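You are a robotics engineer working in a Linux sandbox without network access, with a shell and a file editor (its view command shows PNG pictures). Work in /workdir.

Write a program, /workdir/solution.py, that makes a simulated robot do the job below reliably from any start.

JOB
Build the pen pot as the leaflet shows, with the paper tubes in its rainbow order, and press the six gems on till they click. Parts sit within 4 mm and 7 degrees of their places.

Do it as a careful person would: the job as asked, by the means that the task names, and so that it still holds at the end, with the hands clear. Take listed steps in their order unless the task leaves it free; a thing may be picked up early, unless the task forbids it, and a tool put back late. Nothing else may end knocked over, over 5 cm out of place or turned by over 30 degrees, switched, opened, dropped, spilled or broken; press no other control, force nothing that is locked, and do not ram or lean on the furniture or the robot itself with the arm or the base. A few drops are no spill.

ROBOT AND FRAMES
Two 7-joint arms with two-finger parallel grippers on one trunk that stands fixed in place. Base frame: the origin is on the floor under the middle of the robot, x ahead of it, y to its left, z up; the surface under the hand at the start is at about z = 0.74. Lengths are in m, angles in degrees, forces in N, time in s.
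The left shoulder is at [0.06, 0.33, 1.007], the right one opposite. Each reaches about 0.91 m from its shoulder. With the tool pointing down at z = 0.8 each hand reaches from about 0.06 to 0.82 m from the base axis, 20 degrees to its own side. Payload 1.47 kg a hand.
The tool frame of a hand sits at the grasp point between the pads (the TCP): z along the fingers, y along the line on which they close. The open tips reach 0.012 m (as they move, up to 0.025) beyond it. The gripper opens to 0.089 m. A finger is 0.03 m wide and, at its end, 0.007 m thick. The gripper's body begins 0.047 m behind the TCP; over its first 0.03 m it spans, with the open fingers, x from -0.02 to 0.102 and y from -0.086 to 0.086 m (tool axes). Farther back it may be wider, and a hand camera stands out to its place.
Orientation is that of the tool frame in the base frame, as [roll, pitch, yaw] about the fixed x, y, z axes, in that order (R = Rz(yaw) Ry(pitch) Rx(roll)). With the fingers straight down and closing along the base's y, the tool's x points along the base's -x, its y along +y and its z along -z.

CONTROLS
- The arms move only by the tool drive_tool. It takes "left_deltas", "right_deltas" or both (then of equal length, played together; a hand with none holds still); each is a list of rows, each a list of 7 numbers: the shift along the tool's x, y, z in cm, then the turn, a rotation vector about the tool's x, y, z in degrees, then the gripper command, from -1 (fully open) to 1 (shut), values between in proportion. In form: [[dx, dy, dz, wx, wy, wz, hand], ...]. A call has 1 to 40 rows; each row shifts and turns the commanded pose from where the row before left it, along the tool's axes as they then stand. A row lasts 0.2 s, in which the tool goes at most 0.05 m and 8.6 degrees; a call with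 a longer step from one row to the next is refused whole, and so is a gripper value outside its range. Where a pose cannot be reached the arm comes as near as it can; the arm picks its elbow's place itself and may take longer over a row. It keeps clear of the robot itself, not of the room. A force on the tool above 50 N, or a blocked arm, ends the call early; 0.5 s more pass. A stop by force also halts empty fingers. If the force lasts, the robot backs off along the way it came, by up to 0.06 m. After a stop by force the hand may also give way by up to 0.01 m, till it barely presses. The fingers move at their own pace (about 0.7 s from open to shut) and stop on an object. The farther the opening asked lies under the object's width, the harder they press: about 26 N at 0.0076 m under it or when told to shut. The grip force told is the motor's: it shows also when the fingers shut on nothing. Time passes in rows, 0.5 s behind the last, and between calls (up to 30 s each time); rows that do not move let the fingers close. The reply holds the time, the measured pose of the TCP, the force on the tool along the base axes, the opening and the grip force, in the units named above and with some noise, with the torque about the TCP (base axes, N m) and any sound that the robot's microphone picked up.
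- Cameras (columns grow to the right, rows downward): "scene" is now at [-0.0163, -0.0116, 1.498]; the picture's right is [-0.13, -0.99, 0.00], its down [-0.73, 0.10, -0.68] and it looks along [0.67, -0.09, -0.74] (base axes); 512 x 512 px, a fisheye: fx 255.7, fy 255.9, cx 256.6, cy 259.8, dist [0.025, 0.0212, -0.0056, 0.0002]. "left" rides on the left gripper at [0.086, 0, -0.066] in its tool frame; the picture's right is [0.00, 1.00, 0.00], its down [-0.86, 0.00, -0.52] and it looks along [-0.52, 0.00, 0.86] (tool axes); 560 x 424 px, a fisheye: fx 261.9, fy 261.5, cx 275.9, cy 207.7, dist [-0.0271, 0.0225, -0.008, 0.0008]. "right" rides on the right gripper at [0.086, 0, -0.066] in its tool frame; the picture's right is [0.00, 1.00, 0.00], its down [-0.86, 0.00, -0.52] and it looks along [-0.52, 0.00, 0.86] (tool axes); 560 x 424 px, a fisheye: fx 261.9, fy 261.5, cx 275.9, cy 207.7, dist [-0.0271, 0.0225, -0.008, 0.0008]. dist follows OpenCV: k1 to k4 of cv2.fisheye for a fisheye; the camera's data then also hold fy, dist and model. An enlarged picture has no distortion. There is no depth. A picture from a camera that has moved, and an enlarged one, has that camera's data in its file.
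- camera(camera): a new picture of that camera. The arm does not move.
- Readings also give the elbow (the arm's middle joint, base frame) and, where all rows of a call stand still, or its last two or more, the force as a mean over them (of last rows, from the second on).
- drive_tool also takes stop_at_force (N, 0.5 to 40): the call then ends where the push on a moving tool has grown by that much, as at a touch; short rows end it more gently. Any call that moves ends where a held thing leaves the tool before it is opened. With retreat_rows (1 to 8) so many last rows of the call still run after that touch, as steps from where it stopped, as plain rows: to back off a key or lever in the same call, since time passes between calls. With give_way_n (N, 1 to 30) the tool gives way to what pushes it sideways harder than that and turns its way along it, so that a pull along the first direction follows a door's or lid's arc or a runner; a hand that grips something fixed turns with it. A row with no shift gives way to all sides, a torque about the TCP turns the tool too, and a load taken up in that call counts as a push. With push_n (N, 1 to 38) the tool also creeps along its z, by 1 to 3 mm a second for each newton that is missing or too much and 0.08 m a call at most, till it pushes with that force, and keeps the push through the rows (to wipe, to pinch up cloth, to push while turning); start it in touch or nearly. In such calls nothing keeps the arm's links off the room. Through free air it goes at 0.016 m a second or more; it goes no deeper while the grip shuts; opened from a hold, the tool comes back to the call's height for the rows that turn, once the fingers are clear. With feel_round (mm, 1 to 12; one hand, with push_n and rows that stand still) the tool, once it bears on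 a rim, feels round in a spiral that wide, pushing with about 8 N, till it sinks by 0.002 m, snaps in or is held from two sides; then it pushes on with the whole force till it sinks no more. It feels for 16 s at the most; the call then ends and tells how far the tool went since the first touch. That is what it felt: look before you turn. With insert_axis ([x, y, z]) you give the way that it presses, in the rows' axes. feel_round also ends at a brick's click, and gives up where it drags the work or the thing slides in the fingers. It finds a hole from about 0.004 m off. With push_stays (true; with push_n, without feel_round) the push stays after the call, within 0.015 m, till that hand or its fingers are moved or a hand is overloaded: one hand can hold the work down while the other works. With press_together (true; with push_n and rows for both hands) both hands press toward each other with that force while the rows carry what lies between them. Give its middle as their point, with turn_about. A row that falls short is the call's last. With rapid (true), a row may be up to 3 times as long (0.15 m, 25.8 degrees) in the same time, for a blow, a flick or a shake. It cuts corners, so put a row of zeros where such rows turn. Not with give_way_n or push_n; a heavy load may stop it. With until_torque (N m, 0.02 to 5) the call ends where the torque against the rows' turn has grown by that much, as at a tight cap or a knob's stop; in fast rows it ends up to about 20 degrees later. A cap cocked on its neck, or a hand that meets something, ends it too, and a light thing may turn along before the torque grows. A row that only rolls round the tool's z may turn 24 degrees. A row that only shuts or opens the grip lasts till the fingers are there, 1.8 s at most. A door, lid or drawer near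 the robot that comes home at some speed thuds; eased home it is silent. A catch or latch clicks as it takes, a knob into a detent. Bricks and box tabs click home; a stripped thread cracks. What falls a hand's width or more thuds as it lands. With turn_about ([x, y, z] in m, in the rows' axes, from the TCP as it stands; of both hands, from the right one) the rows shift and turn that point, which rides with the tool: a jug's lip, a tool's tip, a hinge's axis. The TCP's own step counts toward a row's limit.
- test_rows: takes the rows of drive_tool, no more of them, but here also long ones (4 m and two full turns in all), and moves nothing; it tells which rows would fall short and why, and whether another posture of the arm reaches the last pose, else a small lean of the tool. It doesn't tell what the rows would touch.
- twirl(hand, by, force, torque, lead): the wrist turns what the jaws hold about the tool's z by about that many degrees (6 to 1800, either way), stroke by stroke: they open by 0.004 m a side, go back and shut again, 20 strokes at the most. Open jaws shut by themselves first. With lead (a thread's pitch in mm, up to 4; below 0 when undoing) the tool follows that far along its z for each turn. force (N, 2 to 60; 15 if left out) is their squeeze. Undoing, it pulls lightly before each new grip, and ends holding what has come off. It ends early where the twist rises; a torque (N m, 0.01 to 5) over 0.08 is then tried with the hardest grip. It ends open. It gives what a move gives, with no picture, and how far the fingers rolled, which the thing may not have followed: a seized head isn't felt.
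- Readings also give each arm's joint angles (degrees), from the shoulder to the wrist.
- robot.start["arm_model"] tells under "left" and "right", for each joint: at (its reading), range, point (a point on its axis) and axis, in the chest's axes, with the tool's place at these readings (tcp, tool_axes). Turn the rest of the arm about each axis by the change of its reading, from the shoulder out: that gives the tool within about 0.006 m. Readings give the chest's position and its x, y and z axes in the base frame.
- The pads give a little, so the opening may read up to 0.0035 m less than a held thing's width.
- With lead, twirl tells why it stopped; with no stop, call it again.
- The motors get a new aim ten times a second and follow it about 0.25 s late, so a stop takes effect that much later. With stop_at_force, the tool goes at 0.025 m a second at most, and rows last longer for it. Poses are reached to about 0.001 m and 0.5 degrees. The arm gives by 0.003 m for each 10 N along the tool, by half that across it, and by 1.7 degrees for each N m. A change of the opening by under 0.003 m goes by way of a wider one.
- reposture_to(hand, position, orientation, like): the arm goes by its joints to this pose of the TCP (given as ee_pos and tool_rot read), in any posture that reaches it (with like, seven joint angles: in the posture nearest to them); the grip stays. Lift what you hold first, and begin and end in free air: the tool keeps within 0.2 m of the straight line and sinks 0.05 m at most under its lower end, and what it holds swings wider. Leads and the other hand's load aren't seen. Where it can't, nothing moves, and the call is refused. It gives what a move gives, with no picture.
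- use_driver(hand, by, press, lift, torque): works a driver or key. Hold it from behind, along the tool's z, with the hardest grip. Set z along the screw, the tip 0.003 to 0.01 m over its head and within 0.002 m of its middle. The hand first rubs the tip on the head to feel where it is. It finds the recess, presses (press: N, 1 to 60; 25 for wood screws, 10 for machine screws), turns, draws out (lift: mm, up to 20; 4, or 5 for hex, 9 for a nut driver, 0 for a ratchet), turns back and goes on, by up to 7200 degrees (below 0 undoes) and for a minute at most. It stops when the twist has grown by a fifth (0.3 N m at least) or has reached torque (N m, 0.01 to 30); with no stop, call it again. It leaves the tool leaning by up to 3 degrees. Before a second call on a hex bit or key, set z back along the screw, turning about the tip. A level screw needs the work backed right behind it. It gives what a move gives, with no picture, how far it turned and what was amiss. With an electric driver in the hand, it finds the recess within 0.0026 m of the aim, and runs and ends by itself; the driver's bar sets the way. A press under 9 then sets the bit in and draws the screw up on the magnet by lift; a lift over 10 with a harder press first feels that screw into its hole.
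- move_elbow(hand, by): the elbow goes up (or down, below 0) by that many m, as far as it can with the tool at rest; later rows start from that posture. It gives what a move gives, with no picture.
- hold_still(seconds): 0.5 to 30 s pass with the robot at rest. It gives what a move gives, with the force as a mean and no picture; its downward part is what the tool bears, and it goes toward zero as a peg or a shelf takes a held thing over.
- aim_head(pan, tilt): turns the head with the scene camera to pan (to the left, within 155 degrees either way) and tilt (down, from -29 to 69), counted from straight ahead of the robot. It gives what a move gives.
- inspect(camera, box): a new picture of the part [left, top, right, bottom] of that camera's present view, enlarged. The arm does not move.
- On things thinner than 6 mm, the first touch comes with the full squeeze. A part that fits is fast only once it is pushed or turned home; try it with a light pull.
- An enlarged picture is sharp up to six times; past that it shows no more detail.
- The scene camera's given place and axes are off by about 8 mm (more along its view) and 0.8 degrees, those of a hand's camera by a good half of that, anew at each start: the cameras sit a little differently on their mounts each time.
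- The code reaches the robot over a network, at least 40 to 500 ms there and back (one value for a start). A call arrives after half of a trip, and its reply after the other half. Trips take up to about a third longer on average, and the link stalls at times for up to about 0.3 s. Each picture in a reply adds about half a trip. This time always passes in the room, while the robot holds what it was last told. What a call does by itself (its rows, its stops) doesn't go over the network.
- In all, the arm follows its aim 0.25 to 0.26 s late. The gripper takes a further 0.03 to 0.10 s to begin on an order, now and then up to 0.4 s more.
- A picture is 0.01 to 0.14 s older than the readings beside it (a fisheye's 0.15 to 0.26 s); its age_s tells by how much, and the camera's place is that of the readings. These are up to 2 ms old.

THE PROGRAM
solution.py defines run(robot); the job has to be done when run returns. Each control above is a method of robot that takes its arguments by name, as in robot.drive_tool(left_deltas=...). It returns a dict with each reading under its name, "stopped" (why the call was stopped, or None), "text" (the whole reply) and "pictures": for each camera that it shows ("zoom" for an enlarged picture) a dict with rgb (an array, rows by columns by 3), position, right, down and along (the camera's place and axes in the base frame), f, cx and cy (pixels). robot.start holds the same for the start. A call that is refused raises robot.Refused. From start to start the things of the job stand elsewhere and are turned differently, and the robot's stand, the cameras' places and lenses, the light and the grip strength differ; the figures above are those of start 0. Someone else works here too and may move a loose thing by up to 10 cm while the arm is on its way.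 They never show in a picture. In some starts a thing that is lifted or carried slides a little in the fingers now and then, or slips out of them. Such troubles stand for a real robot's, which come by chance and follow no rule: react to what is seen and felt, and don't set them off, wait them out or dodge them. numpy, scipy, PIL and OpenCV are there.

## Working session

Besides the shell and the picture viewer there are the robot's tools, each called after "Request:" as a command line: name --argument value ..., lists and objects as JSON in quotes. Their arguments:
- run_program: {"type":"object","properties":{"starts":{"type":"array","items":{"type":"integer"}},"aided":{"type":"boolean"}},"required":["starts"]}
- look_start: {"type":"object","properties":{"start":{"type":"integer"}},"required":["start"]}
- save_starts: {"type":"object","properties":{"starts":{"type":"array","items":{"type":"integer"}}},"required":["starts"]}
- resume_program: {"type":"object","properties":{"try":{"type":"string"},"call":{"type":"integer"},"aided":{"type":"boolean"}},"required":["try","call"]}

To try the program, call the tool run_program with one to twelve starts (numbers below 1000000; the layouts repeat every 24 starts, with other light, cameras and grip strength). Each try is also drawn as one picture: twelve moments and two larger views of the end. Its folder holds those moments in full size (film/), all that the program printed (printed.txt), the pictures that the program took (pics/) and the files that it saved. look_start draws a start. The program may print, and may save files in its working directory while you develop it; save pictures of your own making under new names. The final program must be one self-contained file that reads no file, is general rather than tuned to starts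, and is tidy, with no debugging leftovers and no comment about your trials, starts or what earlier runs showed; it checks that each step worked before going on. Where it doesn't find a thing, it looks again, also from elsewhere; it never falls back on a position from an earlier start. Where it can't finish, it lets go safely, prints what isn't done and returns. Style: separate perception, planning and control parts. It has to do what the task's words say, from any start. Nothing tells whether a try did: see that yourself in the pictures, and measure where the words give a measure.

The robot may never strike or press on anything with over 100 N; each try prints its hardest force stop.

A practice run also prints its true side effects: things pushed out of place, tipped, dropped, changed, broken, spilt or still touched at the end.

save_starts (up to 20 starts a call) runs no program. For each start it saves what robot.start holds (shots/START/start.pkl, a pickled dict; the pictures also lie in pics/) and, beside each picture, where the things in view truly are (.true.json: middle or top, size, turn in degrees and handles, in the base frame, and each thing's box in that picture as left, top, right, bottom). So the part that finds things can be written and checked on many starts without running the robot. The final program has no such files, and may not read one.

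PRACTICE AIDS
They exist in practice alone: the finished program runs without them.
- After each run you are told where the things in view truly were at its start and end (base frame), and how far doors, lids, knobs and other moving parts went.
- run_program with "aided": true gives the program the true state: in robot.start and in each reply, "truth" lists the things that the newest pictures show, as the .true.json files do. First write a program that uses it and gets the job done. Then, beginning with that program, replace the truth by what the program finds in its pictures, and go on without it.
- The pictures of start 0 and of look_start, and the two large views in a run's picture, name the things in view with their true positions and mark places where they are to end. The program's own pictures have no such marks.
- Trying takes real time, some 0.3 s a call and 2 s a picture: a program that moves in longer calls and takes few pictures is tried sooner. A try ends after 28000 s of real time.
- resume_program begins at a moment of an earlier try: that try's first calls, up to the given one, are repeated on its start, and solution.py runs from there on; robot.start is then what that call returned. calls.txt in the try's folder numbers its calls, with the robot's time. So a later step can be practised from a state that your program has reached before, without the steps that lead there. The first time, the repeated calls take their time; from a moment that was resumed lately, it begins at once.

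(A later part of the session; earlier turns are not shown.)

Request:
run_program --starts '[0,2,4,6,8,9,10,11]'

```text
start 0: the program ran to its end; ended at 300 s after 228 calls; force stops 0; side effects: none; picture: runs/020_start0/film.png
truly, at the start (base frame, m): paper tube middle [0.69, 0.1, 0.795], turned -90.0 degrees; paper tube middle [0.69, -0.245, 0.795], turned -90.0 degrees; paper tube middle [0.76, 0.035, 0.795], turned -90.0 degrees; paper tube middle [0.76, -0.31, 0.795], turned -90.0 degrees; paper tube middle [0.76, 0.165, 0.795], turned -90.0 degrees; paper tube middle [0.69, -0.375, 0.795], turned -90.0 degrees; paper tube middle [0.76, -0.245, 0.795], turned -90.0 degrees; paper tube middle [0.76, 0.1, 0.795], turned -90.0 degrees; paper tube middle [0.69, -0.31, 0.795], turned -90.0 degrees; paper tube middle [0.69, 0.035, 0.795], turned -90.0 degrees; paper tube middle [0.76, -0.375, 0.795], turned -90.0 degrees; paper tube middle [0.69, 0.165, 0.795], turned -90.0 degrees; card liner middle [0.676, 0.254, 0.795], turned -178.0 degrees; stud collar middle [0.793, 0.245, 0.76], turned -180.0 degrees; press-on gem middle [0.649, -0.369, 0.754], turned -109.0 degrees; press-on gem middle [0.568, -0.419, 0.754], turned -146.0 degrees
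truly, at the end (base frame, m): paper tube middle [0.695, -0.135, 0.807], turned -69.0 degrees; paper tube middle [0.71, -0.131, 0.807], turned -93.0 degrees; paper tube middle [0.76, 0.035, 0.795], turned -90.0 degrees; paper tube middle [0.725, -0.105, 0.807], turned -139.0 degrees; paper tube middle [0.76, 0.165, 0.795], turned -90.0 degrees; paper tube middle [0.71, -0.079, 0.807], turned -74.0 degrees; paper tube middle [0.758, -0.201, 0.755], turned 147.0 degrees; paper tube middle [0.76, 0.1, 0.795], turned -90.0 degrees; paper tube middle [0.721, -0.12, 0.807], turned -83.0 degrees; paper tube middle [0.69, 0.035, 0.795], turned -90.0 degrees; paper tube middle [0.721, -0.09, 0.807], turned -89.0 degrees; paper tube middle [0.69, 0.165, 0.795], turned -90.0 degrees; card liner middle [0.676, 0.254, 0.795], turned -178.0 degrees; stud collar middle [0.793, 0.245, 0.76], turned -180.0 degrees; press-on gem middle [0.649, -0.369, 0.754], turned -109.0 degrees; press-on gem middle [0.568, -0.419, 0.754], turned -146.0 degrees
216s step 6 the red tube slipped out of the fingers
230s step 6 there is no room to take the red tube
241s step 6 there is no room to take the red tube
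253s step 6 there is no room to take the red tube
265s step 6 there is no room to take the red tube
277s step 6 there is no room to take the red tube
288s step 6 there is no room to take the red tube
300s step 6 there is no room to take the red tube
300s step 6 Not done: red tube, orange tube, yellow tube, green tube, blue tube, purple tube, liner, collar, gem, gem, gem, gem, gem, gem

start 2: the program ran to its end; ended at 678 s after 431 calls; force stops 0; side effects: none; picture: runs/020_start2/film.png
truly, at the start (base frame, m): paper tube middle [0.64, 0.15, 0.795], turned -90.0 degrees; paper tube middle [0.64, -0.195, 0.795], turned -90.0 degrees; paper tube middle [0.71, 0.085, 0.795], turned -90.0 degrees; paper tube middle [0.71, -0.26, 0.795], turned -90.0 degrees; paper tube middle [0.71, 0.215, 0.795], turned -90.0 degrees; paper tube middle [0.64, -0.325, 0.795], turned -90.0 degrees; paper tube middle [0.71, -0.195, 0.795], turned -90.0 degrees; paper tube middle [0.71, 0.15, 0.795], turned -90.0 degrees; paper tube middle [0.64, -0.26, 0.795], turned -90.0 degrees; paper tube middle [0.64, 0.085, 0.795], turned -90.0 degrees; paper tube middle [0.71, -0.325, 0.795], turned -90.0 degrees; paper tube middle [0.64, 0.215, 0.795], turned -90.0 degrees; card liner middle [0.469, -0.036, 0.795], turned -66.0 degrees; stud collar middle [0.47, 0.124, 0.76], turned 5.0 degrees; press-on gem middle [0.661, -0.377, 0.754], turned -53.0 degrees; press-on gem middle [0.533, 0.009, 0.754], turned 80.0 degrees
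truly, at the end (base frame, m): paper tube middle [0.645, -0.025, 0.807], turned -93.0 degrees; paper tube middle [0.66, -0.081, 0.807], turned -90.0 degrees; paper tube middle [0.619, -0.04, 0.808], turned -92.0 degrees; paper tube middle [0.675, -0.055, 0.807], turned -101.0 degrees; paper tube middle [0.619, -0.07, 0.807], turned -132.0 degrees; paper tube middle [0.66, -0.029, 0.808], turned -106.0 degrees; paper tube middle [0.645, -0.085, 0.807], turned -94.0 degrees; paper tube middle [0.63, -0.029, 0.807], turned -83.0 degrees; paper tube middle [0.671, -0.07, 0.808], turned -92.0 degrees; paper tube middle [0.615, -0.055, 0.808], turned -78.0 degrees; paper tube middle [0.671, -0.04, 0.807], turned -152.0 degrees; paper tube middle [0.63, -0.081, 0.807], turned -71.0 degrees; card liner middle [0.646, -0.054, 0.807], turned -52.0 degrees; stud collar middle [0.647, -0.055, 0.856], turned 29.0 degrees; press-on gem middle [0.648, -0.024, 0.869], turned -98.0 degrees; press-on gem middle [0.647, -0.086, 0.87], turned 78.0 degrees
377s step 12 the liner slipped out of the fingers
572s step 18 the gem sits badly in the fingers
600s step 18 there is no room to take the gem
612s step 18 there is no room to take the gem
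625s step 18 there is no room to take the gem
638s step 18 there is no room to take the gem
651s step 18 there is no room to take the gem
664s step 18 there is no room to take the gem
677s step 18 there is no room to take the gem
677s step 18 Not done: gem, gem

start 4: the program ran to its end; ended at 806 s after 502 calls; force stops 0; side effects: none; picture: runs/020_start4/film.png
truly, at the start (base frame, m): paper tube middle [0.69, 0.2, 0.795], turned -90.0 degrees; paper tube middle [0.69, -0.145, 0.795], turned -90.0 degrees; paper tube middle [0.76, 0.135, 0.795], turned -90.0 degrees; paper tube middle [0.76, -0.21, 0.795], turned -90.0 degrees; paper tube middle [0.76, 0.265, 0.795], turned -90.0 degrees; paper tube middle [0.69, -0.275, 0.795], turned -90.0 degrees; paper tube middle [0.76, -0.145, 0.795], turned -90.0 degrees; paper tube middle [0.76, 0.2, 0.795], turned -90.0 degrees; paper tube middle [0.69, -0.21, 0.795], turned -90.0 degrees; paper tube middle [0.69, 0.135, 0.795], turned -90.0 degrees; paper tube middle [0.76, -0.275, 0.795], turned -90.0 degrees; paper tube middle [0.69, 0.265, 0.795], turned -90.0 degrees; card liner middle [0.513, -0.094, 0.795], turned 124.0 degrees; stud collar middle [0.536, 0.309, 0.76], turned 121.0 degrees; press-on gem middle [0.678, -0.176, 0.754], turned -19.0 degrees; press-on gem middle [0.712, -0.248, 0.754], turned 2.0 degrees
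truly, at the end (base frame, m): paper tube middle [0.695, 0.026, 0.807], turned -88.0 degrees; paper tube middle [0.71, -0.031, 0.807], turned -71.0 degrees; paper tube middle [0.669, 0.01, 0.808], turned -108.0 degrees; paper tube middle [0.721, 0.011, 0.807], turned -107.0 degrees; paper tube middle [0.68, -0.03, 0.808], turned -105.0 degrees; paper tube middle [0.695, -0.034, 0.807], turned -73.0 degrees; paper tube middle [0.68, 0.021, 0.807], turned -108.0 degrees; paper tube middle [0.721, -0.019, 0.807], turned -71.0 degrees; paper tube middle [0.666, -0.004, 0.808], turned -110.0 degrees; paper tube middle [0.669, -0.019, 0.808], turned -108.0 degrees; paper tube middle [0.71, 0.022, 0.807], turned -122.0 degrees; card liner middle [0.697, -0.004, 0.807], turned 107.0 degrees; stud collar middle [0.698, -0.004, 0.856], turned 151.0 degrees; press-on gem middle [0.698, -0.036, 0.869], turned 2.0 degrees; press-on gem middle [0.497, -0.285, 0.749], turned 52.0 degrees; press-on gem middle [0.67, 0.011, 0.87], turned 62.0 degrees
617s step 19 there is no room to take the gem
643s step 19 there is no room to take the gem
669s step 19 there is no room to take the gem
695s step 19 there is no room to take the gem
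721s step 19 there is no room to take the gem
747s step 19 there is no room to take the gem
773s step 19 there is no room to take the gem
799s step 19 there is no room to take the gem
806s step 19 Not done: gem

start 6: the program ran to its end; ended at 552 s after 376 calls; force stops 0; side effects: none; picture: runs/020_start6/film.png
truly, at the start (base frame, m): paper tube middle [0.59, 0.25, 0.795], turned -90.0 degrees; paper tube middle [0.59, -0.095, 0.795], turned -90.0 degrees; paper tube middle [0.66, 0.185, 0.795], turned -90.0 degrees; paper tube middle [0.66, -0.16, 0.795], turned -90.0 degrees; paper tube middle [0.66, 0.315, 0.795], turned -90.0 degrees; paper tube middle [0.59, -0.225, 0.795], turned -90.0 degrees; paper tube middle [0.66, -0.095, 0.795], turned -90.0 degrees; paper tube middle [0.66, 0.25, 0.795], turned -90.0 degrees; paper tube middle [0.59, -0.16, 0.795], turned -90.0 degrees; paper tube middle [0.59, 0.185, 0.795], turned -90.0 degrees; paper tube middle [0.66, -0.225, 0.795], turned -90.0 degrees; paper tube middle [0.59, 0.315, 0.795], turned -90.0 degrees; card liner middle [0.539, 0.409, 0.795], turned 161.0 degrees; stud collar middle [0.751, 0.33, 0.757], turned -91.0 degrees; press-on gem middle [0.672, 0.042, 0.754], turned 64.0 degrees; press-on gem middle [0.529, 0.154, 0.754], turned 92.0 degrees
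truly, at the end (base frame, m): paper tube middle [0.595, 0.015, 0.807], turned -88.0 degrees; paper tube middle [0.61, 0.019, 0.808], turned -171.0 degrees; paper tube middle [0.569, 0.06, 0.807], turned -82.0 degrees; paper tube middle [0.625, 0.045, 0.807], turned -89.0 degrees; paper tube middle [0.569, 0.03, 0.807], turned -1.0 degrees; paper tube middle [0.61, 0.071, 0.807], turned -90.0 degrees; paper tube middle [0.595, 0.075, 0.807], turned -78.0 degrees; paper tube middle [0.58, 0.071, 0.808], turned -76.0 degrees; paper tube middle [0.621, 0.029, 0.807], turned -69.0 degrees; paper tube middle [0.565, 0.044, 0.807], turned -82.0 degrees; paper tube middle [0.621, 0.059, 0.807], turned -88.0 degrees; paper tube middle [0.58, 0.019, 0.807], turned -108.0 degrees; card liner middle [0.596, 0.044, 0.807], turned 164.0 degrees; stud collar middle [0.595, 0.043, 0.856], turned -91.0 degrees; press-on gem middle [0.623, 0.058, 0.869], turned -65.0 degrees; press-on gem middle [0.595, 0.012, 0.869], turned 76.0 degrees
552s step 20 The pen pot is built.

start 8: the program ran to its end; ended at 624 s after 354 calls; force stops 0; side effects: pot gem4 is still touched; picture: runs/020_start8/film.png
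truly, at the start (base frame, m): paper tube middle [0.54, 0.25, 0.795], turned -90.0 degrees; paper tube middle [0.54, -0.095, 0.795], turned -90.0 degrees; paper tube middle [0.61, 0.185, 0.795], turned -90.0 degrees; paper tube middle [0.61, -0.16, 0.795], turned -90.0 degrees; paper tube middle [0.61, 0.315, 0.795], turned -90.0 degrees; paper tube middle [0.54, -0.225, 0.795], turned -90.0 degrees; paper tube middle [0.61, -0.095, 0.795], turned -90.0 degrees; paper tube middle [0.61, 0.25, 0.795], turned -90.0 degrees; paper tube middle [0.54, -0.16, 0.795], turned -90.0 degrees; paper tube middle [0.54, 0.185, 0.795], turned -90.0 degrees; paper tube middle [0.61, -0.225, 0.795], turned -90.0 degrees; paper tube middle [0.54, 0.315, 0.795], turned -90.0 degrees; card liner middle [0.439, 0.292, 0.795], turned 124.0 degrees; stud collar middle [0.395, -0.011, 0.76], turned 38.0 degrees; press-on gem middle [0.579, -0.177, 0.754], turned -140.0 degrees; press-on gem middle [0.644, -0.026, 0.754], turned 20.0 degrees
truly, at the end (base frame, m): paper tube middle [0.546, 0.076, 0.807], turned -73.0 degrees; paper tube middle [0.56, 0.019, 0.807], turned -74.0 degrees; paper tube middle [0.519, 0.061, 0.807], turned -90.0 degrees; paper tube middle [0.575, 0.045, 0.807], turned -71.0 degrees; paper tube middle [0.519, 0.031, 0.807], turned -90.0 degrees; paper tube middle [0.56, 0.072, 0.807], turned -71.0 degrees; paper tube middle [0.545, 0.016, 0.807], turned -74.0 degrees; paper tube middle [0.53, 0.072, 0.807], turned -54.0 degrees; paper tube middle [0.571, 0.03, 0.807], turned -70.0 degrees; paper tube middle [0.516, 0.046, 0.807], turned -90.0 degrees; paper tube middle [0.571, 0.061, 0.807], turned -74.0 degrees; paper tube middle [0.53, 0.02, 0.807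], turned -135.0 degrees; card liner middle [0.546, 0.044, 0.807], turned 121.0 degrees; stud collar middle [0.545, 0.047, 0.856], turned 30.0 degrees; press-on gem middle [0.573, 0.031, 0.869], turned -125.0 degrees; press-on gem middle [0.573, 0.062, 0.869], turned 57.0 degrees
514s step 16 the fingers did not close on the gem as they should
618s step 18 the gem sits badly in the fingers
618s step 18 the gem sits badly in the fingers
618s step 18 the gem sits badly in the fingers
618s step 18 the gem sits badly in the fingers
618s step 18 the gem sits badly in the fingers
618s step 18 the gem sits badly in the fingers
618s step 18 the gem sits badly in the fingers
618s step 18 the gem sits badly in the fingers
624s step 18 Not done: gem, gem

start 9: the program ran to its end; ended at 622 s after 400 calls; force stops 0; side effects: none; picture: runs/020_start9/film.png
truly, at the start (base frame, m): paper tube middle [0.69, 0.25, 0.795], turned -90.0 degrees; paper tube middle [0.69, -0.095, 0.795], turned -90.0 degrees; paper tube middle [0.76, 0.185, 0.795], turned -90.0 degrees; paper tube middle [0.76, -0.16, 0.795], turned -90.0 degrees; paper tube middle [0.76, 0.315, 0.795], turned -90.0 degrees; paper tube middle [0.69, -0.225, 0.795], turned -90.0 degrees; paper tube middle [0.76, -0.095, 0.795], turned -90.0 degrees; paper tube middle [0.76, 0.25, 0.795], turned -90.0 degrees; paper tube middle [0.69, -0.16, 0.795], turned -90.0 degrees; paper tube middle [0.69, 0.185, 0.795], turned -90.0 degrees; paper tube middle [0.76, -0.225, 0.795], turned -90.0 degrees; paper tube middle [0.69, 0.315, 0.795], turned -90.0 degrees; card liner middle [0.542, 0.171, 0.795], turned -99.0 degrees; stud collar middle [0.713, 0.4, 0.76], turned 89.0 degrees; press-on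 gem middle [0.548, -0.029, 0.754], turned 103.0 degrees; press-on gem middle [0.602, -0.206, 0.754], turned -158.0 degrees
truly, at the end (base frame, m): paper tube middle [0.695, 0.015, 0.808], turned -91.0 degrees; paper tube middle [0.68, 0.071, 0.807], turned -108.0 degrees; paper tube middle [0.72, 0.029, 0.807], turned -74.0 degrees; paper tube middle [0.664, 0.045, 0.807], turned -85.0 degrees; paper tube middle [0.721, 0.059, 0.807], turned -97.0 degrees; paper tube middle [0.679, 0.019, 0.807], turned -76.0 degrees; paper tube middle [0.695, 0.075, 0.807], turned -76.0 degrees; paper tube middle [0.709, 0.018, 0.807], turned -90.0 degrees; paper tube middle [0.669, 0.06, 0.807], turned -74.0 degrees; paper tube middle [0.725, 0.044, 0.807], turned -133.0 degrees; paper tube middle [0.668, 0.03, 0.807], turned -106.0 degrees; paper tube middle [0.71, 0.07, 0.808], turned -98.0 degrees; card liner middle [0.694, 0.045, 0.807], turned -98.0 degrees; stud collar middle [0.696, 0.045, 0.856], turned 88.0 degrees; press-on gem middle [0.722, 0.028, 0.869], turned 27.0 degrees; press-on gem middle [0.723, 0.059, 0.869], turned -144.0 degrees
455s step 15 the left arm did not get through: it fell short
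459s step 15 the left arm did not get through: it fell short
622s step 20 The pen pot is built.

start 10: the program ran to its end; ended at 523 s after 334 calls; force stops 0; side effects: pot gem1 is still touched; picture: runs/020_start10/film.png
truly, at the start (base frame, m): paper tube middle [0.54, 0.1, 0.795], turned -90.0 degrees; paper tube middle [0.54, -0.245, 0.795], turned -90.0 degrees; paper tube middle [0.61, 0.035, 0.795], turned -90.0 degrees; paper tube middle [0.61, -0.31, 0.795], turned -90.0 degrees; paper tube middle [0.61, 0.165, 0.795], turned -90.0 degrees; paper tube middle [0.54, -0.375, 0.795], turned -90.0 degrees; paper tube middle [0.61, -0.245, 0.795], turned -90.0 degrees; paper tube middle [0.61, 0.1, 0.795], turned -90.0 degrees; paper tube middle [0.54, -0.31, 0.795], turned -90.0 degrees; paper tube middle [0.54, 0.035, 0.795], turned -90.0 degrees; paper tube middle [0.61, -0.375, 0.795], turned -90.0 degrees; paper tube middle [0.54, 0.165, 0.795], turned -90.0 degrees; card liner middle [0.42, -0.025, 0.795], turned -40.0 degrees; stud collar middle [0.474, 0.103, 0.76], turned -94.0 degrees; press-on gem middle [0.702, -0.395, 0.746], turned -86.0 degrees; press-on gem middle [0.437, -0.278, 0.754], turned 71.0 degrees
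truly, at the end (base frame, m): paper tube middle [0.545, -0.075, 0.807], turned -110.0 degrees; paper tube middle [0.56, -0.131, 0.807], turned -72.0 degrees; paper tube middle [0.519, -0.09, 0.807], turned -90.0 degrees; paper tube middle [0.515, -0.105, 0.808], turned -91.0 degrees; paper tube middle [0.519, -0.12, 0.808], turned -88.0 degrees; paper tube middle [0.56, -0.079, 0.807], turned -110.0 degrees; paper tube middle [0.545, -0.135, 0.807], turned -76.0 degrees; paper tube middle [0.53, -0.079, 0.807], turned -127.0 degrees; paper tube middle [0.571, -0.12, 0.807], turned -85.0 degrees; paper tube middle [0.575, -0.105, 0.807], turned -112.0 degrees; paper tube middle [0.571, -0.09, 0.807], turned -109.0 degrees; paper tube middle [0.53, -0.13, 0.808], turned -115.0 degrees; card liner middle [0.546, -0.105, 0.807], turned -12.0 degrees; stud collar middle [0.547, -0.104, 0.856], turned -149.0 degrees; press-on gem middle [0.575, -0.119, 0.869], turned -70.0 degrees; press-on gem middle [0.267, -0.448, 1.077], turned 49.0 degrees
113s step 2 the yellow tube slipped out of the fingers
517s step 17 the gem sits badly in the fingers
517s step 17 the gem sits badly in the fingers
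517s step 17 the gem sits badly in the fingers
517s step 17 the gem sits badly in the fingers
517s step 17 the gem sits badly in the fingers
517s step 17 the gem sits badly in the fingers
517s step 17 the gem sits badly in the fingers
517s step 17 the gem sits badly in the fingers
522s step 17 Not done: gem, gem, gem

start 11: the program ran to its end; ended at 517 s after 348 calls; force stops 0; side effects: pot gem4 is still touched; picture: runs/020_start11/film.png
truly, at the start (base frame, m): paper tube middle [0.59, 0.2, 0.795], turned -90.0 degrees; paper tube middle [0.59, -0.145, 0.795], turned -90.0 degrees; paper tube middle [0.66, 0.135, 0.795], turned -90.0 degrees; paper tube middle [0.66, -0.21, 0.795], turned -90.0 degrees; paper tube middle [0.66, 0.265, 0.795], turned -90.0 degrees; paper tube middle [0.59, -0.275, 0.795], turned -90.0 degrees; paper tube middle [0.66, -0.145, 0.795], turned -90.0 degrees; paper tube middle [0.66, 0.2, 0.795], turned -90.0 degrees; paper tube middle [0.59, -0.21, 0.795], turned -90.0 degrees; paper tube middle [0.59, 0.135, 0.795], turned -90.0 degrees; paper tube middle [0.66, -0.275, 0.795], turned -90.0 degrees; paper tube middle [0.59, 0.265, 0.795], turned -90.0 degrees; card liner middle [0.692, -0.04, 0.795], turned -175.0 degrees; stud collar middle [0.439, 0.127, 0.76], turned 174.0 degrees; press-on gem middle [0.692, 0.08, 0.754], turned -144.0 degrees; press-on gem middle [0.616, -0.078, 0.754], turned -179.0 degrees
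truly, at the end (base frame, m): paper tube middle [0.595, 0.025, 0.807], turned -90.0 degrees; paper tube middle [0.61, -0.03, 0.808], turned -109.0 degrees; paper tube middle [0.569, 0.011, 0.807], turned -90.0 degrees; paper tube middle [0.625, -0.005, 0.807], turned -92.0 degrees; paper tube middle [0.621, 0.011, 0.808], turned -74.0 degrees; paper tube middle [0.58, -0.03, 0.807], turned -109.0 degrees; paper tube middle [0.594, -0.034, 0.808], turned -111.0 degrees; paper tube middle [0.58, 0.022, 0.807], turned -44.0 degrees; paper tube middle [0.621, -0.02, 0.807], turned -111.0 degrees; paper tube middle [0.565, -0.004, 0.807], turned -90.0 degrees; paper tube middle [0.569, -0.019, 0.807], turned -107.0 degrees; paper tube middle [0.61, 0.021, 0.807], turned -102.0 degrees; card liner middle [0.596, -0.004, 0.807], turned -177.0 degrees; stud collar middle [0.595, -0.003, 0.856], turned 153.0 degrees; press-on gem middle [0.692, 0.08, 0.754], turned -144.0 degrees; press-on gem middle [0.596, -0.034, 0.869], turned -177.0 degrees
511s step 17 the gem sits badly in the fingers
511s step 17 the gem sits badly in the fingers
511s step 17 the gem sits badly in the fingers
511s step 17 the gem sits badly in the fingers
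511s step 17 the gem sits badly in the fingers
511s step 17 the gem sits badly in the fingers
511s step 17 the gem sits badly in the fingers
511s step 17 the gem sits badly in the fingers
516s step 17 Not done: gem, gem, gem
```

```bash
cd /workdir; cat > lg.sh <<'E'
#!/bin/bash
# lg.sh run pattern before after
grep -m${5:-1} -B${3:-6} -A${4:-4} "$2" runs/$1/log.txt | sed 's/\([0-9]\)\. /\1 /g; s/  */ /g; s/ yaw [-0-9.]*//; s/d_foot.*//' | cut -c1-190
E
chmod +x lg.sh; for s in 8 10 11; do echo == $s; ./lg.sh 020_start$s "sits badly" 6 0; done; echo == 2; ./lg.sh 020_start2 "sits badly" 5 9; echo == 4; ./lg.sh 020_start4 "no room" 8 3
```

```text
== 8
[ 594.4 #340] v92 measure_at gem foot[545.7 78 863.9] top[545.7 78.1 875.9] tilt 0.2 sc 0.73 d_top[1.4 0.2 0.6] 
[ 594.4 #340] STEP 18 gem foot[524.9 -46.1 748 ] top[524.9 -46.1 760 ] tilt 0.0 sc 0.71
[ 605.6 #345] v93 notice 1 
[ 609.0 #347] v94 sight gem foot[524.8 -45.6 748 ] top[524.8 -45.6 760 ] tilt 0.0 sc 0.85 d_top[-0.1 1.4 0 ] 
[ 613.9 #349] took left twist -51 lean -18 open 0.0141 direct
[ 618.0 #351] v95 measure_held gem foot[513.4 60 898.6] top[513 59.8 910.6] tilt 2.1 sc 0.75 d_top[-3.6 -1.8 2.6] 
the gem sits badly in the fingers; trying again
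== 10
[ 500.8 #323] v86 measure_at gem foot[574 -87 863.9] top[573.9 -86.8 875.9] tilt 0.9 sc 0.77 d_top[0.4 1 0.6] 
[ 500.8 #323] STEP 17 gem foot[ 436.7 -277.8 748.2] top[ 436.7 -277.8 760.2] tilt 0.0 sc 0.91
[ 505.6 #325] v87 notice 3 
[ 508.6 #327] v88 sight gem foot[ 437.6 -278 748.2] top[ 437.6 -278 760.2] tilt 0.0 sc 0.81 d_top[ 0.2 -0.4 0 ] 
[ 513.9 #329] took right twist 7 lean -6 open 0.0142 direct
[ 517.2 #331] v89 measure_held gem foot[548.1 -68.4 900.6] top[547.9 -68.7 912.6] tilt 1.7 sc 0.83 d_top[2.7 3.9 4.2] 
the gem sits badly in the fingers; trying again
== 11
[ 485.5 #334] v87 measure_at gem foot[620.8 14.8 863.2] top[620.9 15 875.2] tilt 1.1 sc 0.95 d_top[-1.2 0.5 0.6] 
[ 485.5 #334] STEP 17 gem foot[382 35.7 739.3] top[382 35.7 751.3] tilt 0.0 sc 0.40
[ 494.9 #339] v88 notice 3 
[ 497.3 #341] v89 sight gem foot[373.4 31.7 750.5] top[380.9 36.6 742.5] tilt 131.4 sc 0.75 d_top[-0.9 1.1 -8.7] 
[ 506.0 #343] v90 sight gem foot[373.5 30.8 750.4] top[381 35.9 742.5] tilt 131.6 sc 0.85 d_top[ 0 -0.7 -0 ] 
[ 511.2 #345] took left twist -104 lean 35 open 0.0144 ASIDE
the gem sits badly in the fingers; trying again
== 2
[ 560.0 #338] v93 measure_at gem foot[647.6 -23.8 864.3] top[647.7 -23.8 876.3] tilt 0.5 sc 0.71 d_top[1 0.2 0.5] 
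[ 560.0 #338] STEP 18 gem foot[ 464.8 -369.5 748.5] top[ 464.8 -369.5 760.5] tilt 0.0 sc 0.83
[ 564.2 #340] v94 notice 2 NEW gem[ 458 -363.9]:0.98 GONE gem[ 464.8 -369.5]:0.83
[ 567.1 #342] v95 sight gem foot[ 456.8 -363.9 748.5] top[ 456.8 -363.9 760.5] tilt 0.0 sc 0.83 d_top[-1.1 0 0 ] 
[ 572.0 #344] took right twist -10 lean 0 open 0.014 direct
the gem sits badly in the fingers; trying again
[ 575.1 #346] v96 measure_held gem foot[ 512.6 -255.6 897.1] top[ 512.6 -255.6 909.1] tilt 0.1 sc 0.78 d_top[-1.4 0.1 0.4] 
[ 580.7 #348] >> ['stopped in row 10 (right hand): the force on the tool changed by as much as']
[ 580.7 #348] guarded from [ 0.4 -0.6 14.2] to [-0.1 0.9 -0.1] F [0.1, -0.1, -0.2] twist -24
[ 583.4 #351] v97 sight gem foot[ 516 -254 748.5] top[ 516 -254 760.5] tilt 0.0 sc 0.82 d_top[ 1.2 -0.3 1.1] 
[ 592.7 #357] v98 measure_at gem foot[617.8 -35.5 863.2] top[617.9 -35.6 875.2] tilt 0.6 sc 0.12 d_top[-1.5 4.2 -0.1] 
[ 599.6 #365] v99 notice 2 NEW gem[828.4 -84.1]:0.83 gem[828.2 -45.7]:0.76 GONE gem[720.4 9.6]:1.00 gem[ 516 -254.]:0.82
[ 599.6 #365] STEP 18 gem foot[828.4 -84.1 740.5] top[828.4 -84.1 752.5] tilt 0.0 sc 0.83
there is no room to take the gem; trying again
[ 605.5 #368] v100 measure_at gem foot[617.6 -36.8 863.3] top[617.6 -36.8 875.3] tilt 0.1 sc 0.09 d_top[-1.8 2.9 -0 ] 
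== 4
[ 600.4 #362] v96 measure_held gem foot[668.4 10.1 897.7] top[668.4 10.1 909.7] tilt 0.1 sc 0.77 d_top[ 0 -0.1 0.1] 
[ 600.4 #363] v97 fit_outline collar foot[697.5 -4.3 844.2] top[697.3 -4.4 863.2] tilt 0.5 sc 0.84 d_top[ 0.4 0.4 -0 ] 
[ 608.0 #366] >> ['heard: snap', 'stopped in row 13 (right hand): the force on the tool changed by as much as']
[ 608.0 #366] guarded from [-0.2 0.2 16.2] to [1.2 0.8 9.5] F [-0.7, -0.2, 1.2] twist 1
[ 610.8 #369] v98 measure_at gem foot[670.4 11.1 863.6] top[670.5 11.2 875.6] tilt 0.9 sc 0.86 d_top[0.9 0.6 0.5] 
[ 610.8 #369] STEP 19 gem foot[ 494.3 -284.5 740 ] top[ 494.3 -284.5 752 ] tilt 0.0 sc 0.76
[ 614.4 #371] v99 notice 1 
[ 617.2 #373] v100 sight gem foot[ 482.7 -285 751.2] top[ 491.3 -285.3 742.9] tilt 133.9 sc 0.70 d_top[-3.7 -0.1 -9.1] 
there is no room to take the gem; trying again
[ 628.5 #379] v101 measure_at gem foot[667.3 -23.1 862.9] top[667.3 -23.1 874.9] tilt 0.1 sc 0.13 d_top[-3.2 -2.3 -0.1] 
[ 635.5 #387] v102 notice 1 
[ 635.5 #387] STEP 19 gem foot[ 494.3 -282.8 740 ] top[ 494.3 -282.8 752 ] tilt 0.0 sc 1.00
```

```bash
cd /workdir && echo == 0; ./lg.sh 020_start0 "slipped" 6 5;  echo == 2; ./lg.sh 020_start2 "slipped" 7 8; echo == 10; ./lg.sh 020_start10 "slipped" 6 10; echo == 9; ./lg.sh 020_start9 "fell short" 6 4; echo == 8;  ./lg.sh 020_start8 "did not close" 4 8
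```

```text
== 0
[ 205.3 #141] v40 measure_at purple tube foot[710.3 -79.4 761.6] top[710.4 -79.5 856.6] tilt 0.1 sc 0.85 d_top[ 0.4 -0.1 2.1] 
[ 205.3 #141] STEP 6 red tube foot[ 760 -243.6 747.5] top[ 760 -243.6 842.5] tilt 0.0 sc 0.99
[ 207.6 #143] v41 notice 14 
[ 209.4 #145] v42 sight red tube foot[ 760.4 -245 747.6] top[ 759.7 -244.7 842.5] tilt 0.5 sc 0.97 d_top[ 0.7 -2.2 0.1] 
[ 213.6 #147] took right twist -22 lean 18 open 0.0137 direct
[ 215.5 #148] >> ['stopped in row 7 (right hand): the held thing left the tool; the commanded ']
the red tube slipped out of the fingers; trying again
[ 224.1 #154] v43 measure_at red tube foot[694.1 -78.9 759.2] top[692.5 -78.3 854.1] tilt 1.0 sc 0.37 d_top[-2.7 -3 -0.3] 
[ 229.7 #162] v44 notice 14 NEW red tube[ 756.3 -200.7]L:0.64 
[ 229.7 #162] STEP 6 red tube foot[ 729.1 -239.6 754.5] top[ 783.6 -161.8 754.5] tilt 90.0 sc 0.64
there is no room to take the red tube; trying again
[ 235.7 #165] v45 measure_at red tube foot[693.5 -78.1 759.7] top[693.1 -78.7 854.7] tilt 0.4 sc 0.38 d_top[-2.1 -3.4 0.2] 
== 2
[ 360.4 #219] guarded from [-0.1 0.3 13.6] to [ 0.4 -0.6 0.3] F [-0.2, -0.3, -1.0] twist -10
[ 363.2 #222] v59 measure_at purple tube foot[630 -81.3 762.9] top[630.5 -81.2 857.9] tilt 0.3 sc 0.82 d_top[ 0.2 -0.8 2.4] 
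[ 363.2 #222] STEP 12 liner foot[471.6 -34.6 748.5] top[471.6 -34.6 842.5] tilt 0.0 sc 0.77
[ 366.2 #224] v60 notice 8 
[ 368.9 #226] v61 sight liner foot[468.8 -35.9 748.5] top[468.8 -35.9 842.5] tilt 0.0 sc 0.96 d_top[-2.8 1 -0 ] 
[ 373.9 #228] took left twist -3 lean 12 open 0.0425 direct
[ 376.8 #229] >> ['heard: thud', 'stopped in row 11 (left hand): the held thing left the tool; the commanded ']
the liner slipped out of the fingers; trying again
[ 386.1 #235] v62 measure_at liner foot[644.9 -53.8 760.9] top[644.7 -54 854.9] tilt 0.2 sc 0.35 d_top[-0.3 0.8 0.4] 
[ 393.3 #243] v63 notice 8 NEW liner[505.1 -42 ]:0.64 gem[ 572 -259.4]:0.67 gem[ 734.5 -126.8]:0.64 gem[ 673.9 -382.1]:0.62 gem[728.5 11.2]:0.60 GONE gem[ 724.6 -126.6]:1.00 gem[ 661.9 -377 
[ 393.3 #243] STEP 12 liner foot[505.1 -42 748.5] top[505.1 -42 842.5] tilt 0.0 sc 0.64
[ 399.5 #245] v64 notice 8 NEW liner[525.8 -41.6]:0.69 GONE liner[505.1 -42 ]:0.64
[ 402.0 #247] v65 sight liner foot[522.2 -42.7 748.5] top[522.2 -42.7 842.5] tilt 0.0 sc 0.91 d_top[-3.7 -1.2 -0 ] 
[ 406.9 #249] took right twist -17 lean 12 open 0.043 direct
[ 409.7 #251] v66 measure_held liner foot[645.3 -56.6 877.5] top[645.4 -56.6 971.5] tilt 0.0 sc 0.94 d_top[-0.3 -0.3 -0.2] 
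[ 417.1 #253] guarded from [-0 -0.1 85.7] to [-0 -0.1 -0.1] F [0.3, -0.5, -1.0] twist -10
== 10
[ 100.4 #62] v19 measure_at orange tube foot[ 560.4 -131 762.4] top[ 560.8 -131.4 857.4] tilt 0.3 sc 0.94 d_top[ 1 -0.8 2.3] 
[ 100.4 #62] STEP 2 yellow tube foot[ 540.8 -308 748.2] top[ 540.8 -308 843.2] tilt 0.0 sc 1.00
[ 103.3 #64] v20 notice 18 NEW blue tube[ 609.1 -375.2]:0.81 GONE blue tube[ 616.8 -380.6]:1.00
[ 105.5 #66] v21 sight yellow tube foot[ 540.2 -310.1 748.2] top[ 540.4 -310.3 843.2] tilt 0.2 sc 1.00 d_top[-0.2 0.3 0 ] 
[ 110.0 #68] took right twist -17 lean 6 open 0.014 direct
[ 113.3 #69] >> ['heard: thud', 'stopped in row 11 (right hand): the held thing left the tool; the commanded']
the yellow tube slipped out of the fingers; trying again
[ 122.0 #75] v22 measure_at yellow tube foot[ 572 -122.5 759.9] top[ 573.6 -122.3 854.9] tilt 1.0 sc 0.28 d_top[ 2.9 -2.6 -0.3] 
[ 127.8 #83] v23 notice 18 NEW yellow tube[ 575.8 -183.2]:0.93 blue tube[ 616.8 -380.6]:1.00 GONE blue tube[ 609.1 -375.2]:0.81
[ 127.8 #83] STEP 2 yellow tube foot[ 575.8 -183.2 748.2] top[ 575.8 -183.2 843.2] tilt 0.0 sc 0.93
[ 134.0 #85] v24 notice 18 
[ 136.3 #87] v25 sight yellow tube foot[ 569.5 -181.5 748.2] top[ 569.7 -181.6 843.2] tilt 0.2 sc 1.00 d_top[-1 0.5 0 ] 
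[ 140.7 #89] took right twist -1 lean 12 open 0.0144 direct
[ 142.9 #91] v26 measure_held yellow tube foot[ 581.8 -127.1 878.1] top[ 582 -127.4 973.1] tilt 0.2 sc 0.91 d_top[ 0.1 -0 0.3] 
[ 148.7 #94] guarded from [ 0.2 0.4 14 ] to [-0.1 0.1 -0.4] F [0.9, 0.2, 0.1] twist -8
[ 151.2 #97] v27 measure_at yellow tube foot[ 571.4 -119.7 762.4] top[ 571.9 -119.7 857.4] tilt 0.3 sc 0.97 d_top[1.2 0.1 2.3] 
[ 151.2 #97] STEP 3 green tube foot[543.8 39.2 748.2] top[543.8 39.2 843.2] tilt 0.0 sc 0.94
== 9
[ 438.0 #285] >> ['heard: snap', 'stopped in row 13 (left hand): the force on the tool changed by as much as ']
[ 438.0 #285] guarded from [ 0.2 0.1 14.9] to [ 1.6 -1.5 9.1] F [-0.7, 1.2, 2.1] twist -4
[ 440.5 #288] v76 measure_at gem foot[695.8 13.3 864.1] top[695.9 13.2 876.1] tilt 0.6 sc 0.72 d_top[ 0.7 -1.4 0.5] 
[ 440.5 #288] STEP 15 gem foot[548.2 -28.4 748.2] top[548.2 -28.4 760.2] tilt 0.0 sc 0.93
[ 446.4 #290] v77 notice 5 
[ 449.4 #292] v78 sight gem foot[548 -28.8 748.2] top[548 -28.8 760.2] tilt 0.0 sc 0.90 d_top[-0.6 -0 0 ] 
the left arm did not get through: it fell short; trying again
[ 456.1 #296] >> ['stopped in row 3 (left hand): the held thing left the tool; the commanded p']
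the left arm did not get through: it fell short; trying again
[ 467.9 #304] v79 measure_at gem foot[719.8 32.5 863.8] top[719.9 32.5 875.8] tilt 0.3 sc 0.13 d_top[-2.5 2 -0 ] 
[ 474.2 #312] v80 notice 5 
== 8
[ 498.8 #286] v78 measure_at gem foot[571.7 30.4 864.2] top[572 30.4 876.2] tilt 1.0 sc 0.75 d_top[1.2 1 0.6] 
[ 498.8 #286] STEP 16 gem foot[644.1 -25.6 748 ] top[644.1 -25.6 760 ] tilt 0.0 sc 1.00
[ 503.5 #288] v79 notice 3 GONE gem[ 697.7 -192.8]:0.18
[ 506.8 #290] v80 sight gem foot[643.9 -25.8 748 ] top[643.9 -25.8 760 ] tilt 0.0 sc 0.94 d_top[-0.4 -0.2 0 ] 
the fingers did not close on the gem as they should; trying again
[ 523.0 #299] v81 measure_at gem foot[568.7 57.1 863.5] top[568.7 57.1 875.5] tilt 0.1 sc 0.11 d_top[-2.6 -3.8 -0.1] 
[ 530.2 #307] v82 notice 4 NEW gem[632.2 -77 ]:0.65 gem[ 699.6 -194.8]:0.35 
[ 530.2 #307] STEP 16 gem foot[632.2 -77 748 ] top[632.2 -77 760 ] tilt 0.0 sc 0.65
[ 538.8 #309] v83 notice 3 GONE gem[ 699.6 -194.8]:0.35
[ 542.2 #311] v84 sight gem foot[630.4 -76.1 748 ] top[630.4 -76.1 760 ] tilt 0.0 sc 0.91 d_top[-0.9 -0.2 0 ] 
[ 547.3 #313] took right twist 6 lean 12 open 0.014 direct
[ 551.0 #315] v85 measure_held gem foot[571.9 61.2 897 ] top[571.9 61.2 909 ] tilt 0.2 sc 0.82 d_top[-0.2 -0.4 0.2] 
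[ 551.0 #316] v86 fit_outline collar foot[544.7 46.3 844.4] top[544.5 46.3 863.4] tilt 0.7 sc 0.51 d_top[0.7 0.6 0.1] 
```

```bash
cd /workdir && wc -l src/*.py && cat src/a_kit.py
```

```text
  222 src/a_kit.py
  655 src/b_perception.py
  404 src/c_planning.py
  174 src/d_control.py
  353 src/e_job.py
 1808 total
"""Build the pen pot: twelve paper tubes in rainbow order, the liner, the collar and six gems.

The head camera finds the parts, the hand cameras measure them. Every part is looked at before it is
gripped, again in the hand, and once more in its place. Lengths are in m and angles in degrees.

Sections: geometry, the kit, perception, planning, control, the job.
"""
import math
from contextlib import suppress
from dataclasses import dataclass, replace
from functools import cached_property, lru_cache
from itertools import product

import cv2
import numpy as np
from scipy.spatial.transform import Rotation

# ======================================================================================================
# Geometry
# ======================================================================================================

AHEAD, LEFT, UP = np.eye(3)


def unit(v):
    return v / (np.linalg.norm(v, axis=-1, keepdims=True) + 1e-12)


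def dot(a, b):
    return np.sum(a * b, axis=-1, keepdims=True)


def wrap(angle, period=360):
    return (angle + period / 2) % period - period / 2


def turn(axis, angle):
    return cv2.Rodrigues(np.radians(angle) * np.asarray(axis, float))[0]


def turn_between(R, S):
    """The rotation vector that takes orientation R to S, in R's own axes."""
    return Rotation.from_matrix(R.T @ S).as_rotvec(degrees=True)


def heading(v):
    return np.degrees(np.arctan2(v[..., 1], v[..., 0]))


def toward(angle):
    a = np.radians(angle)
    return np.stack([np.cos(a), np.sin(a), np.zeros_like(a)], -1)


def apart(a, b):
    """Distance as seen from above."""
    return np.linalg.norm((a - b)[..., :2], axis=-1)


def ring(radius, height=0.0, count=48):
    return radius * toward(np.arange(count) * 360 / count) + height * UP


def angle_between(a, b):
    return math.degrees(math.acos(np.clip(unit(a) @ unit(b), -1, 1)))


def tipped_to(axis):
    """The least rotation that takes the vertical to this axis."""
    return turn(toward(heading(axis) + 90), angle_between(axis, UP))


class Pose:
    """A place and an orientation; called with points, it maps them out of its own frame."""

    def __init__(self, p=(0, 0, 0), R=np.eye(3)):
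        self.p, self.R = np.array(p, float), np.array(R, float)

    def __call__(self, points):
        return np.asarray(points, float) @ self.R.T + self.p

    def __matmul__(self, other):
        return Pose(self(other.p), self.R @ other.R)

    def inverse(self):
        return Pose(-self.p @ self.R, self.R.T)

    def shifted(self, by):
        return Pose(self.p + by, self.R)

    def nudged(self, step, axes=np.eye(3), pivot=None):
        """Shifted by step[:3] along the axes and turned by step[3:] about them."""
        pivot = self.p if pivot is None else pivot
        spin = turn(axes @ step[3:], 1)
        return Pose(pivot + spin @ (self.p - pivot) + axes @ step[:3], spin @ self.R)

    @property
    def axis(self):
        return self.R[:, 2]

    @property
    def tilt(self):
        return angle_between(self.axis, UP)


# ======================================================================================================
# The kit
# ======================================================================================================

@dataclass(frozen=True)
class Kind:
    """A round part. Its frame has the origin in the middle of its foot and z along its axis."""
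    name: str
    radius: float
    height: float
    bore: float
    profile: tuple  # (radius, height) of the circles that bound its outside, from the foot up

    @cached_property
    def hull(self):
        return np.vstack([ring(r, h, 24) for r, h in ((self.profile[0][0], 0), *self.profile[1:])])

    @cached_property
    def shell(self):
        """Points all over its wall and top."""
        wall = [(self.radius, h) for h in np.linspace(0, self.height, 2 + int(self.height / 0.012))]
        top = [(r, self.height) for r in np.arange(self.bore, self.radius - 0.004, 0.008)]
        return np.vstack([ring(r, h, 6 + int(r / 0.0015)) for r, h in wall + top])


CUP_HEIGHT = 0.006  # a gem is a pink stone on a metal cup
TUBE = Kind("tube", 0.007, 0.095, 0.00415, ((0.007, 0), (0.007, 0.095)))
LINER = Kind("liner", 0.0215, 0.094, 0.018, ((0.0215, 0.003), (0.0215, 0.094)))
COLLAR = Kind("collar", 0.04375, 0.019, 0.0184, ((0.04375, 0), (0.04375, 0.019)))
GEM = Kind("gem", 0.007, 0.012, 0.0, ((0.007, 0), (0.007, CUP_HEIGHT), (0.007, 0.009), (0.0034, 0.012)))
STORE_PEG = Kind("peg", 0.0035, 0.020, 0.0, ((0.0035, 0), (0.0035, 0.020)))

RAINBOW = ("red", "orange", "yellow", "green", "blue", "purple")
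FIRST_PEG = -90  # the leaflet starts with red on the right and goes anticlockwise; a stud lines up with it
STEPS = [(TUBE, colour) for colour in RAINBOW * 2] + [(LINER, "brown"), (COLLAR, "black")] + [(GEM, "pink")] * 6

# Heights are above the mat; dowels hold the base in its place on it.
MAT_THICKNESS, MAT_BOUNDS = 0.008, np.array([(-0.19, -0.40), (0.13, 0.40)])
BASE_RADIUS, BASE_HEIGHT = 0.050, 0.012
BEAD_CIRCLE, BEAD_HEIGHT, BEAD_COUNT = 0.046, 0.0134, 72
PEG_CIRCLE, PEG_HEIGHT = 0.0296, 0.036
RING_HEIGHT = BASE_HEIGHT + TUBE.height
COLLAR_SEAT = RING_HEIGHT - 0.011
STUD_CIRCLE, STUD_HEIGHT = 0.0315, 0.0045
POT_HEIGHT = COLLAR_SEAT + COLLAR.height + GEM.height
STUDS = ring(STUD_CIRCLE, COLLAR.height, 6)
STUD_GLINTS = STUDS + 0.003 * UP
BASE_SHELL = np.vstack([ring(BASE_RADIUS, BASE_HEIGHT), ring(PEG_CIRCLE + 0.004, PEG_HEIGHT),
                        *(dowel + ring(0.005, 0.009, 8) for dowel in ring(0.056, 0, 8)[1::2])])


@dataclass(eq=False)
class Part:
    kind: Kind
    colour: str
    pose: Pose
    score: float = 0.0  # how well the picture bears it out, 0 to 1

    @property
    def middle(self):
        return self.pose((0, 0, self.kind.height / 2))

    @property
    def top(self):
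        return self.pose((0, 0, self.kind.height))

    @property
    def hull(self):
        return self.pose(self.kind.hull)

    @property
    def lowest(self):
        return self.hull[:, 2].min()

    @property
    def stands(self):
        return self.pose.tilt < 20

    def surroundings(self, margin):
        return self.hull + margin * unit(self.hull - self.middle)

    def at(self, pose):
        return replace(self, pose=pose)

    def __str__(self):
        return f"{self.colour} tube" if self.kind is TUBE else self.kind.name


def part_about(kind, colour, middle, axis, score=0.0):
    return Part(kind, colour, Pose(middle - axis * kind.height / 2, tipped_to(axis)), score)


def rest_height(kind, axis):
    """How high the middle of such a part lies over a flat floor, with its axis pointing this way."""
    return -part_about(kind, "", np.zeros(3), axis).lowest


@dataclass
class Leaflet:
    """The leaning board behind the work. Its frame lies at its foot, with x into it and y along it."""
    foot: Pose
    half_width: float
    SLOPE, HEIGHT = math.tan(math.radians(26)), 0.28

    def clearance(self, points):
        x, y, z = np.moveaxis(self.foot.inverse()(points), -1, 0)
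        before = (z * self.SLOPE - x) / math.hypot(1, self.SLOPE)
        return np.maximum(np.maximum(before, np.abs(y) - self.half_width), z - self.HEIGHT)

    @property
    def corners(self):
        return self.foot([(z * self.SLOPE, y * self.half_width, z) for y in (-1, 1) for z in (0.01, self.HEIGHT)])


class Trouble(Exception):
    """A step did not work."""
```

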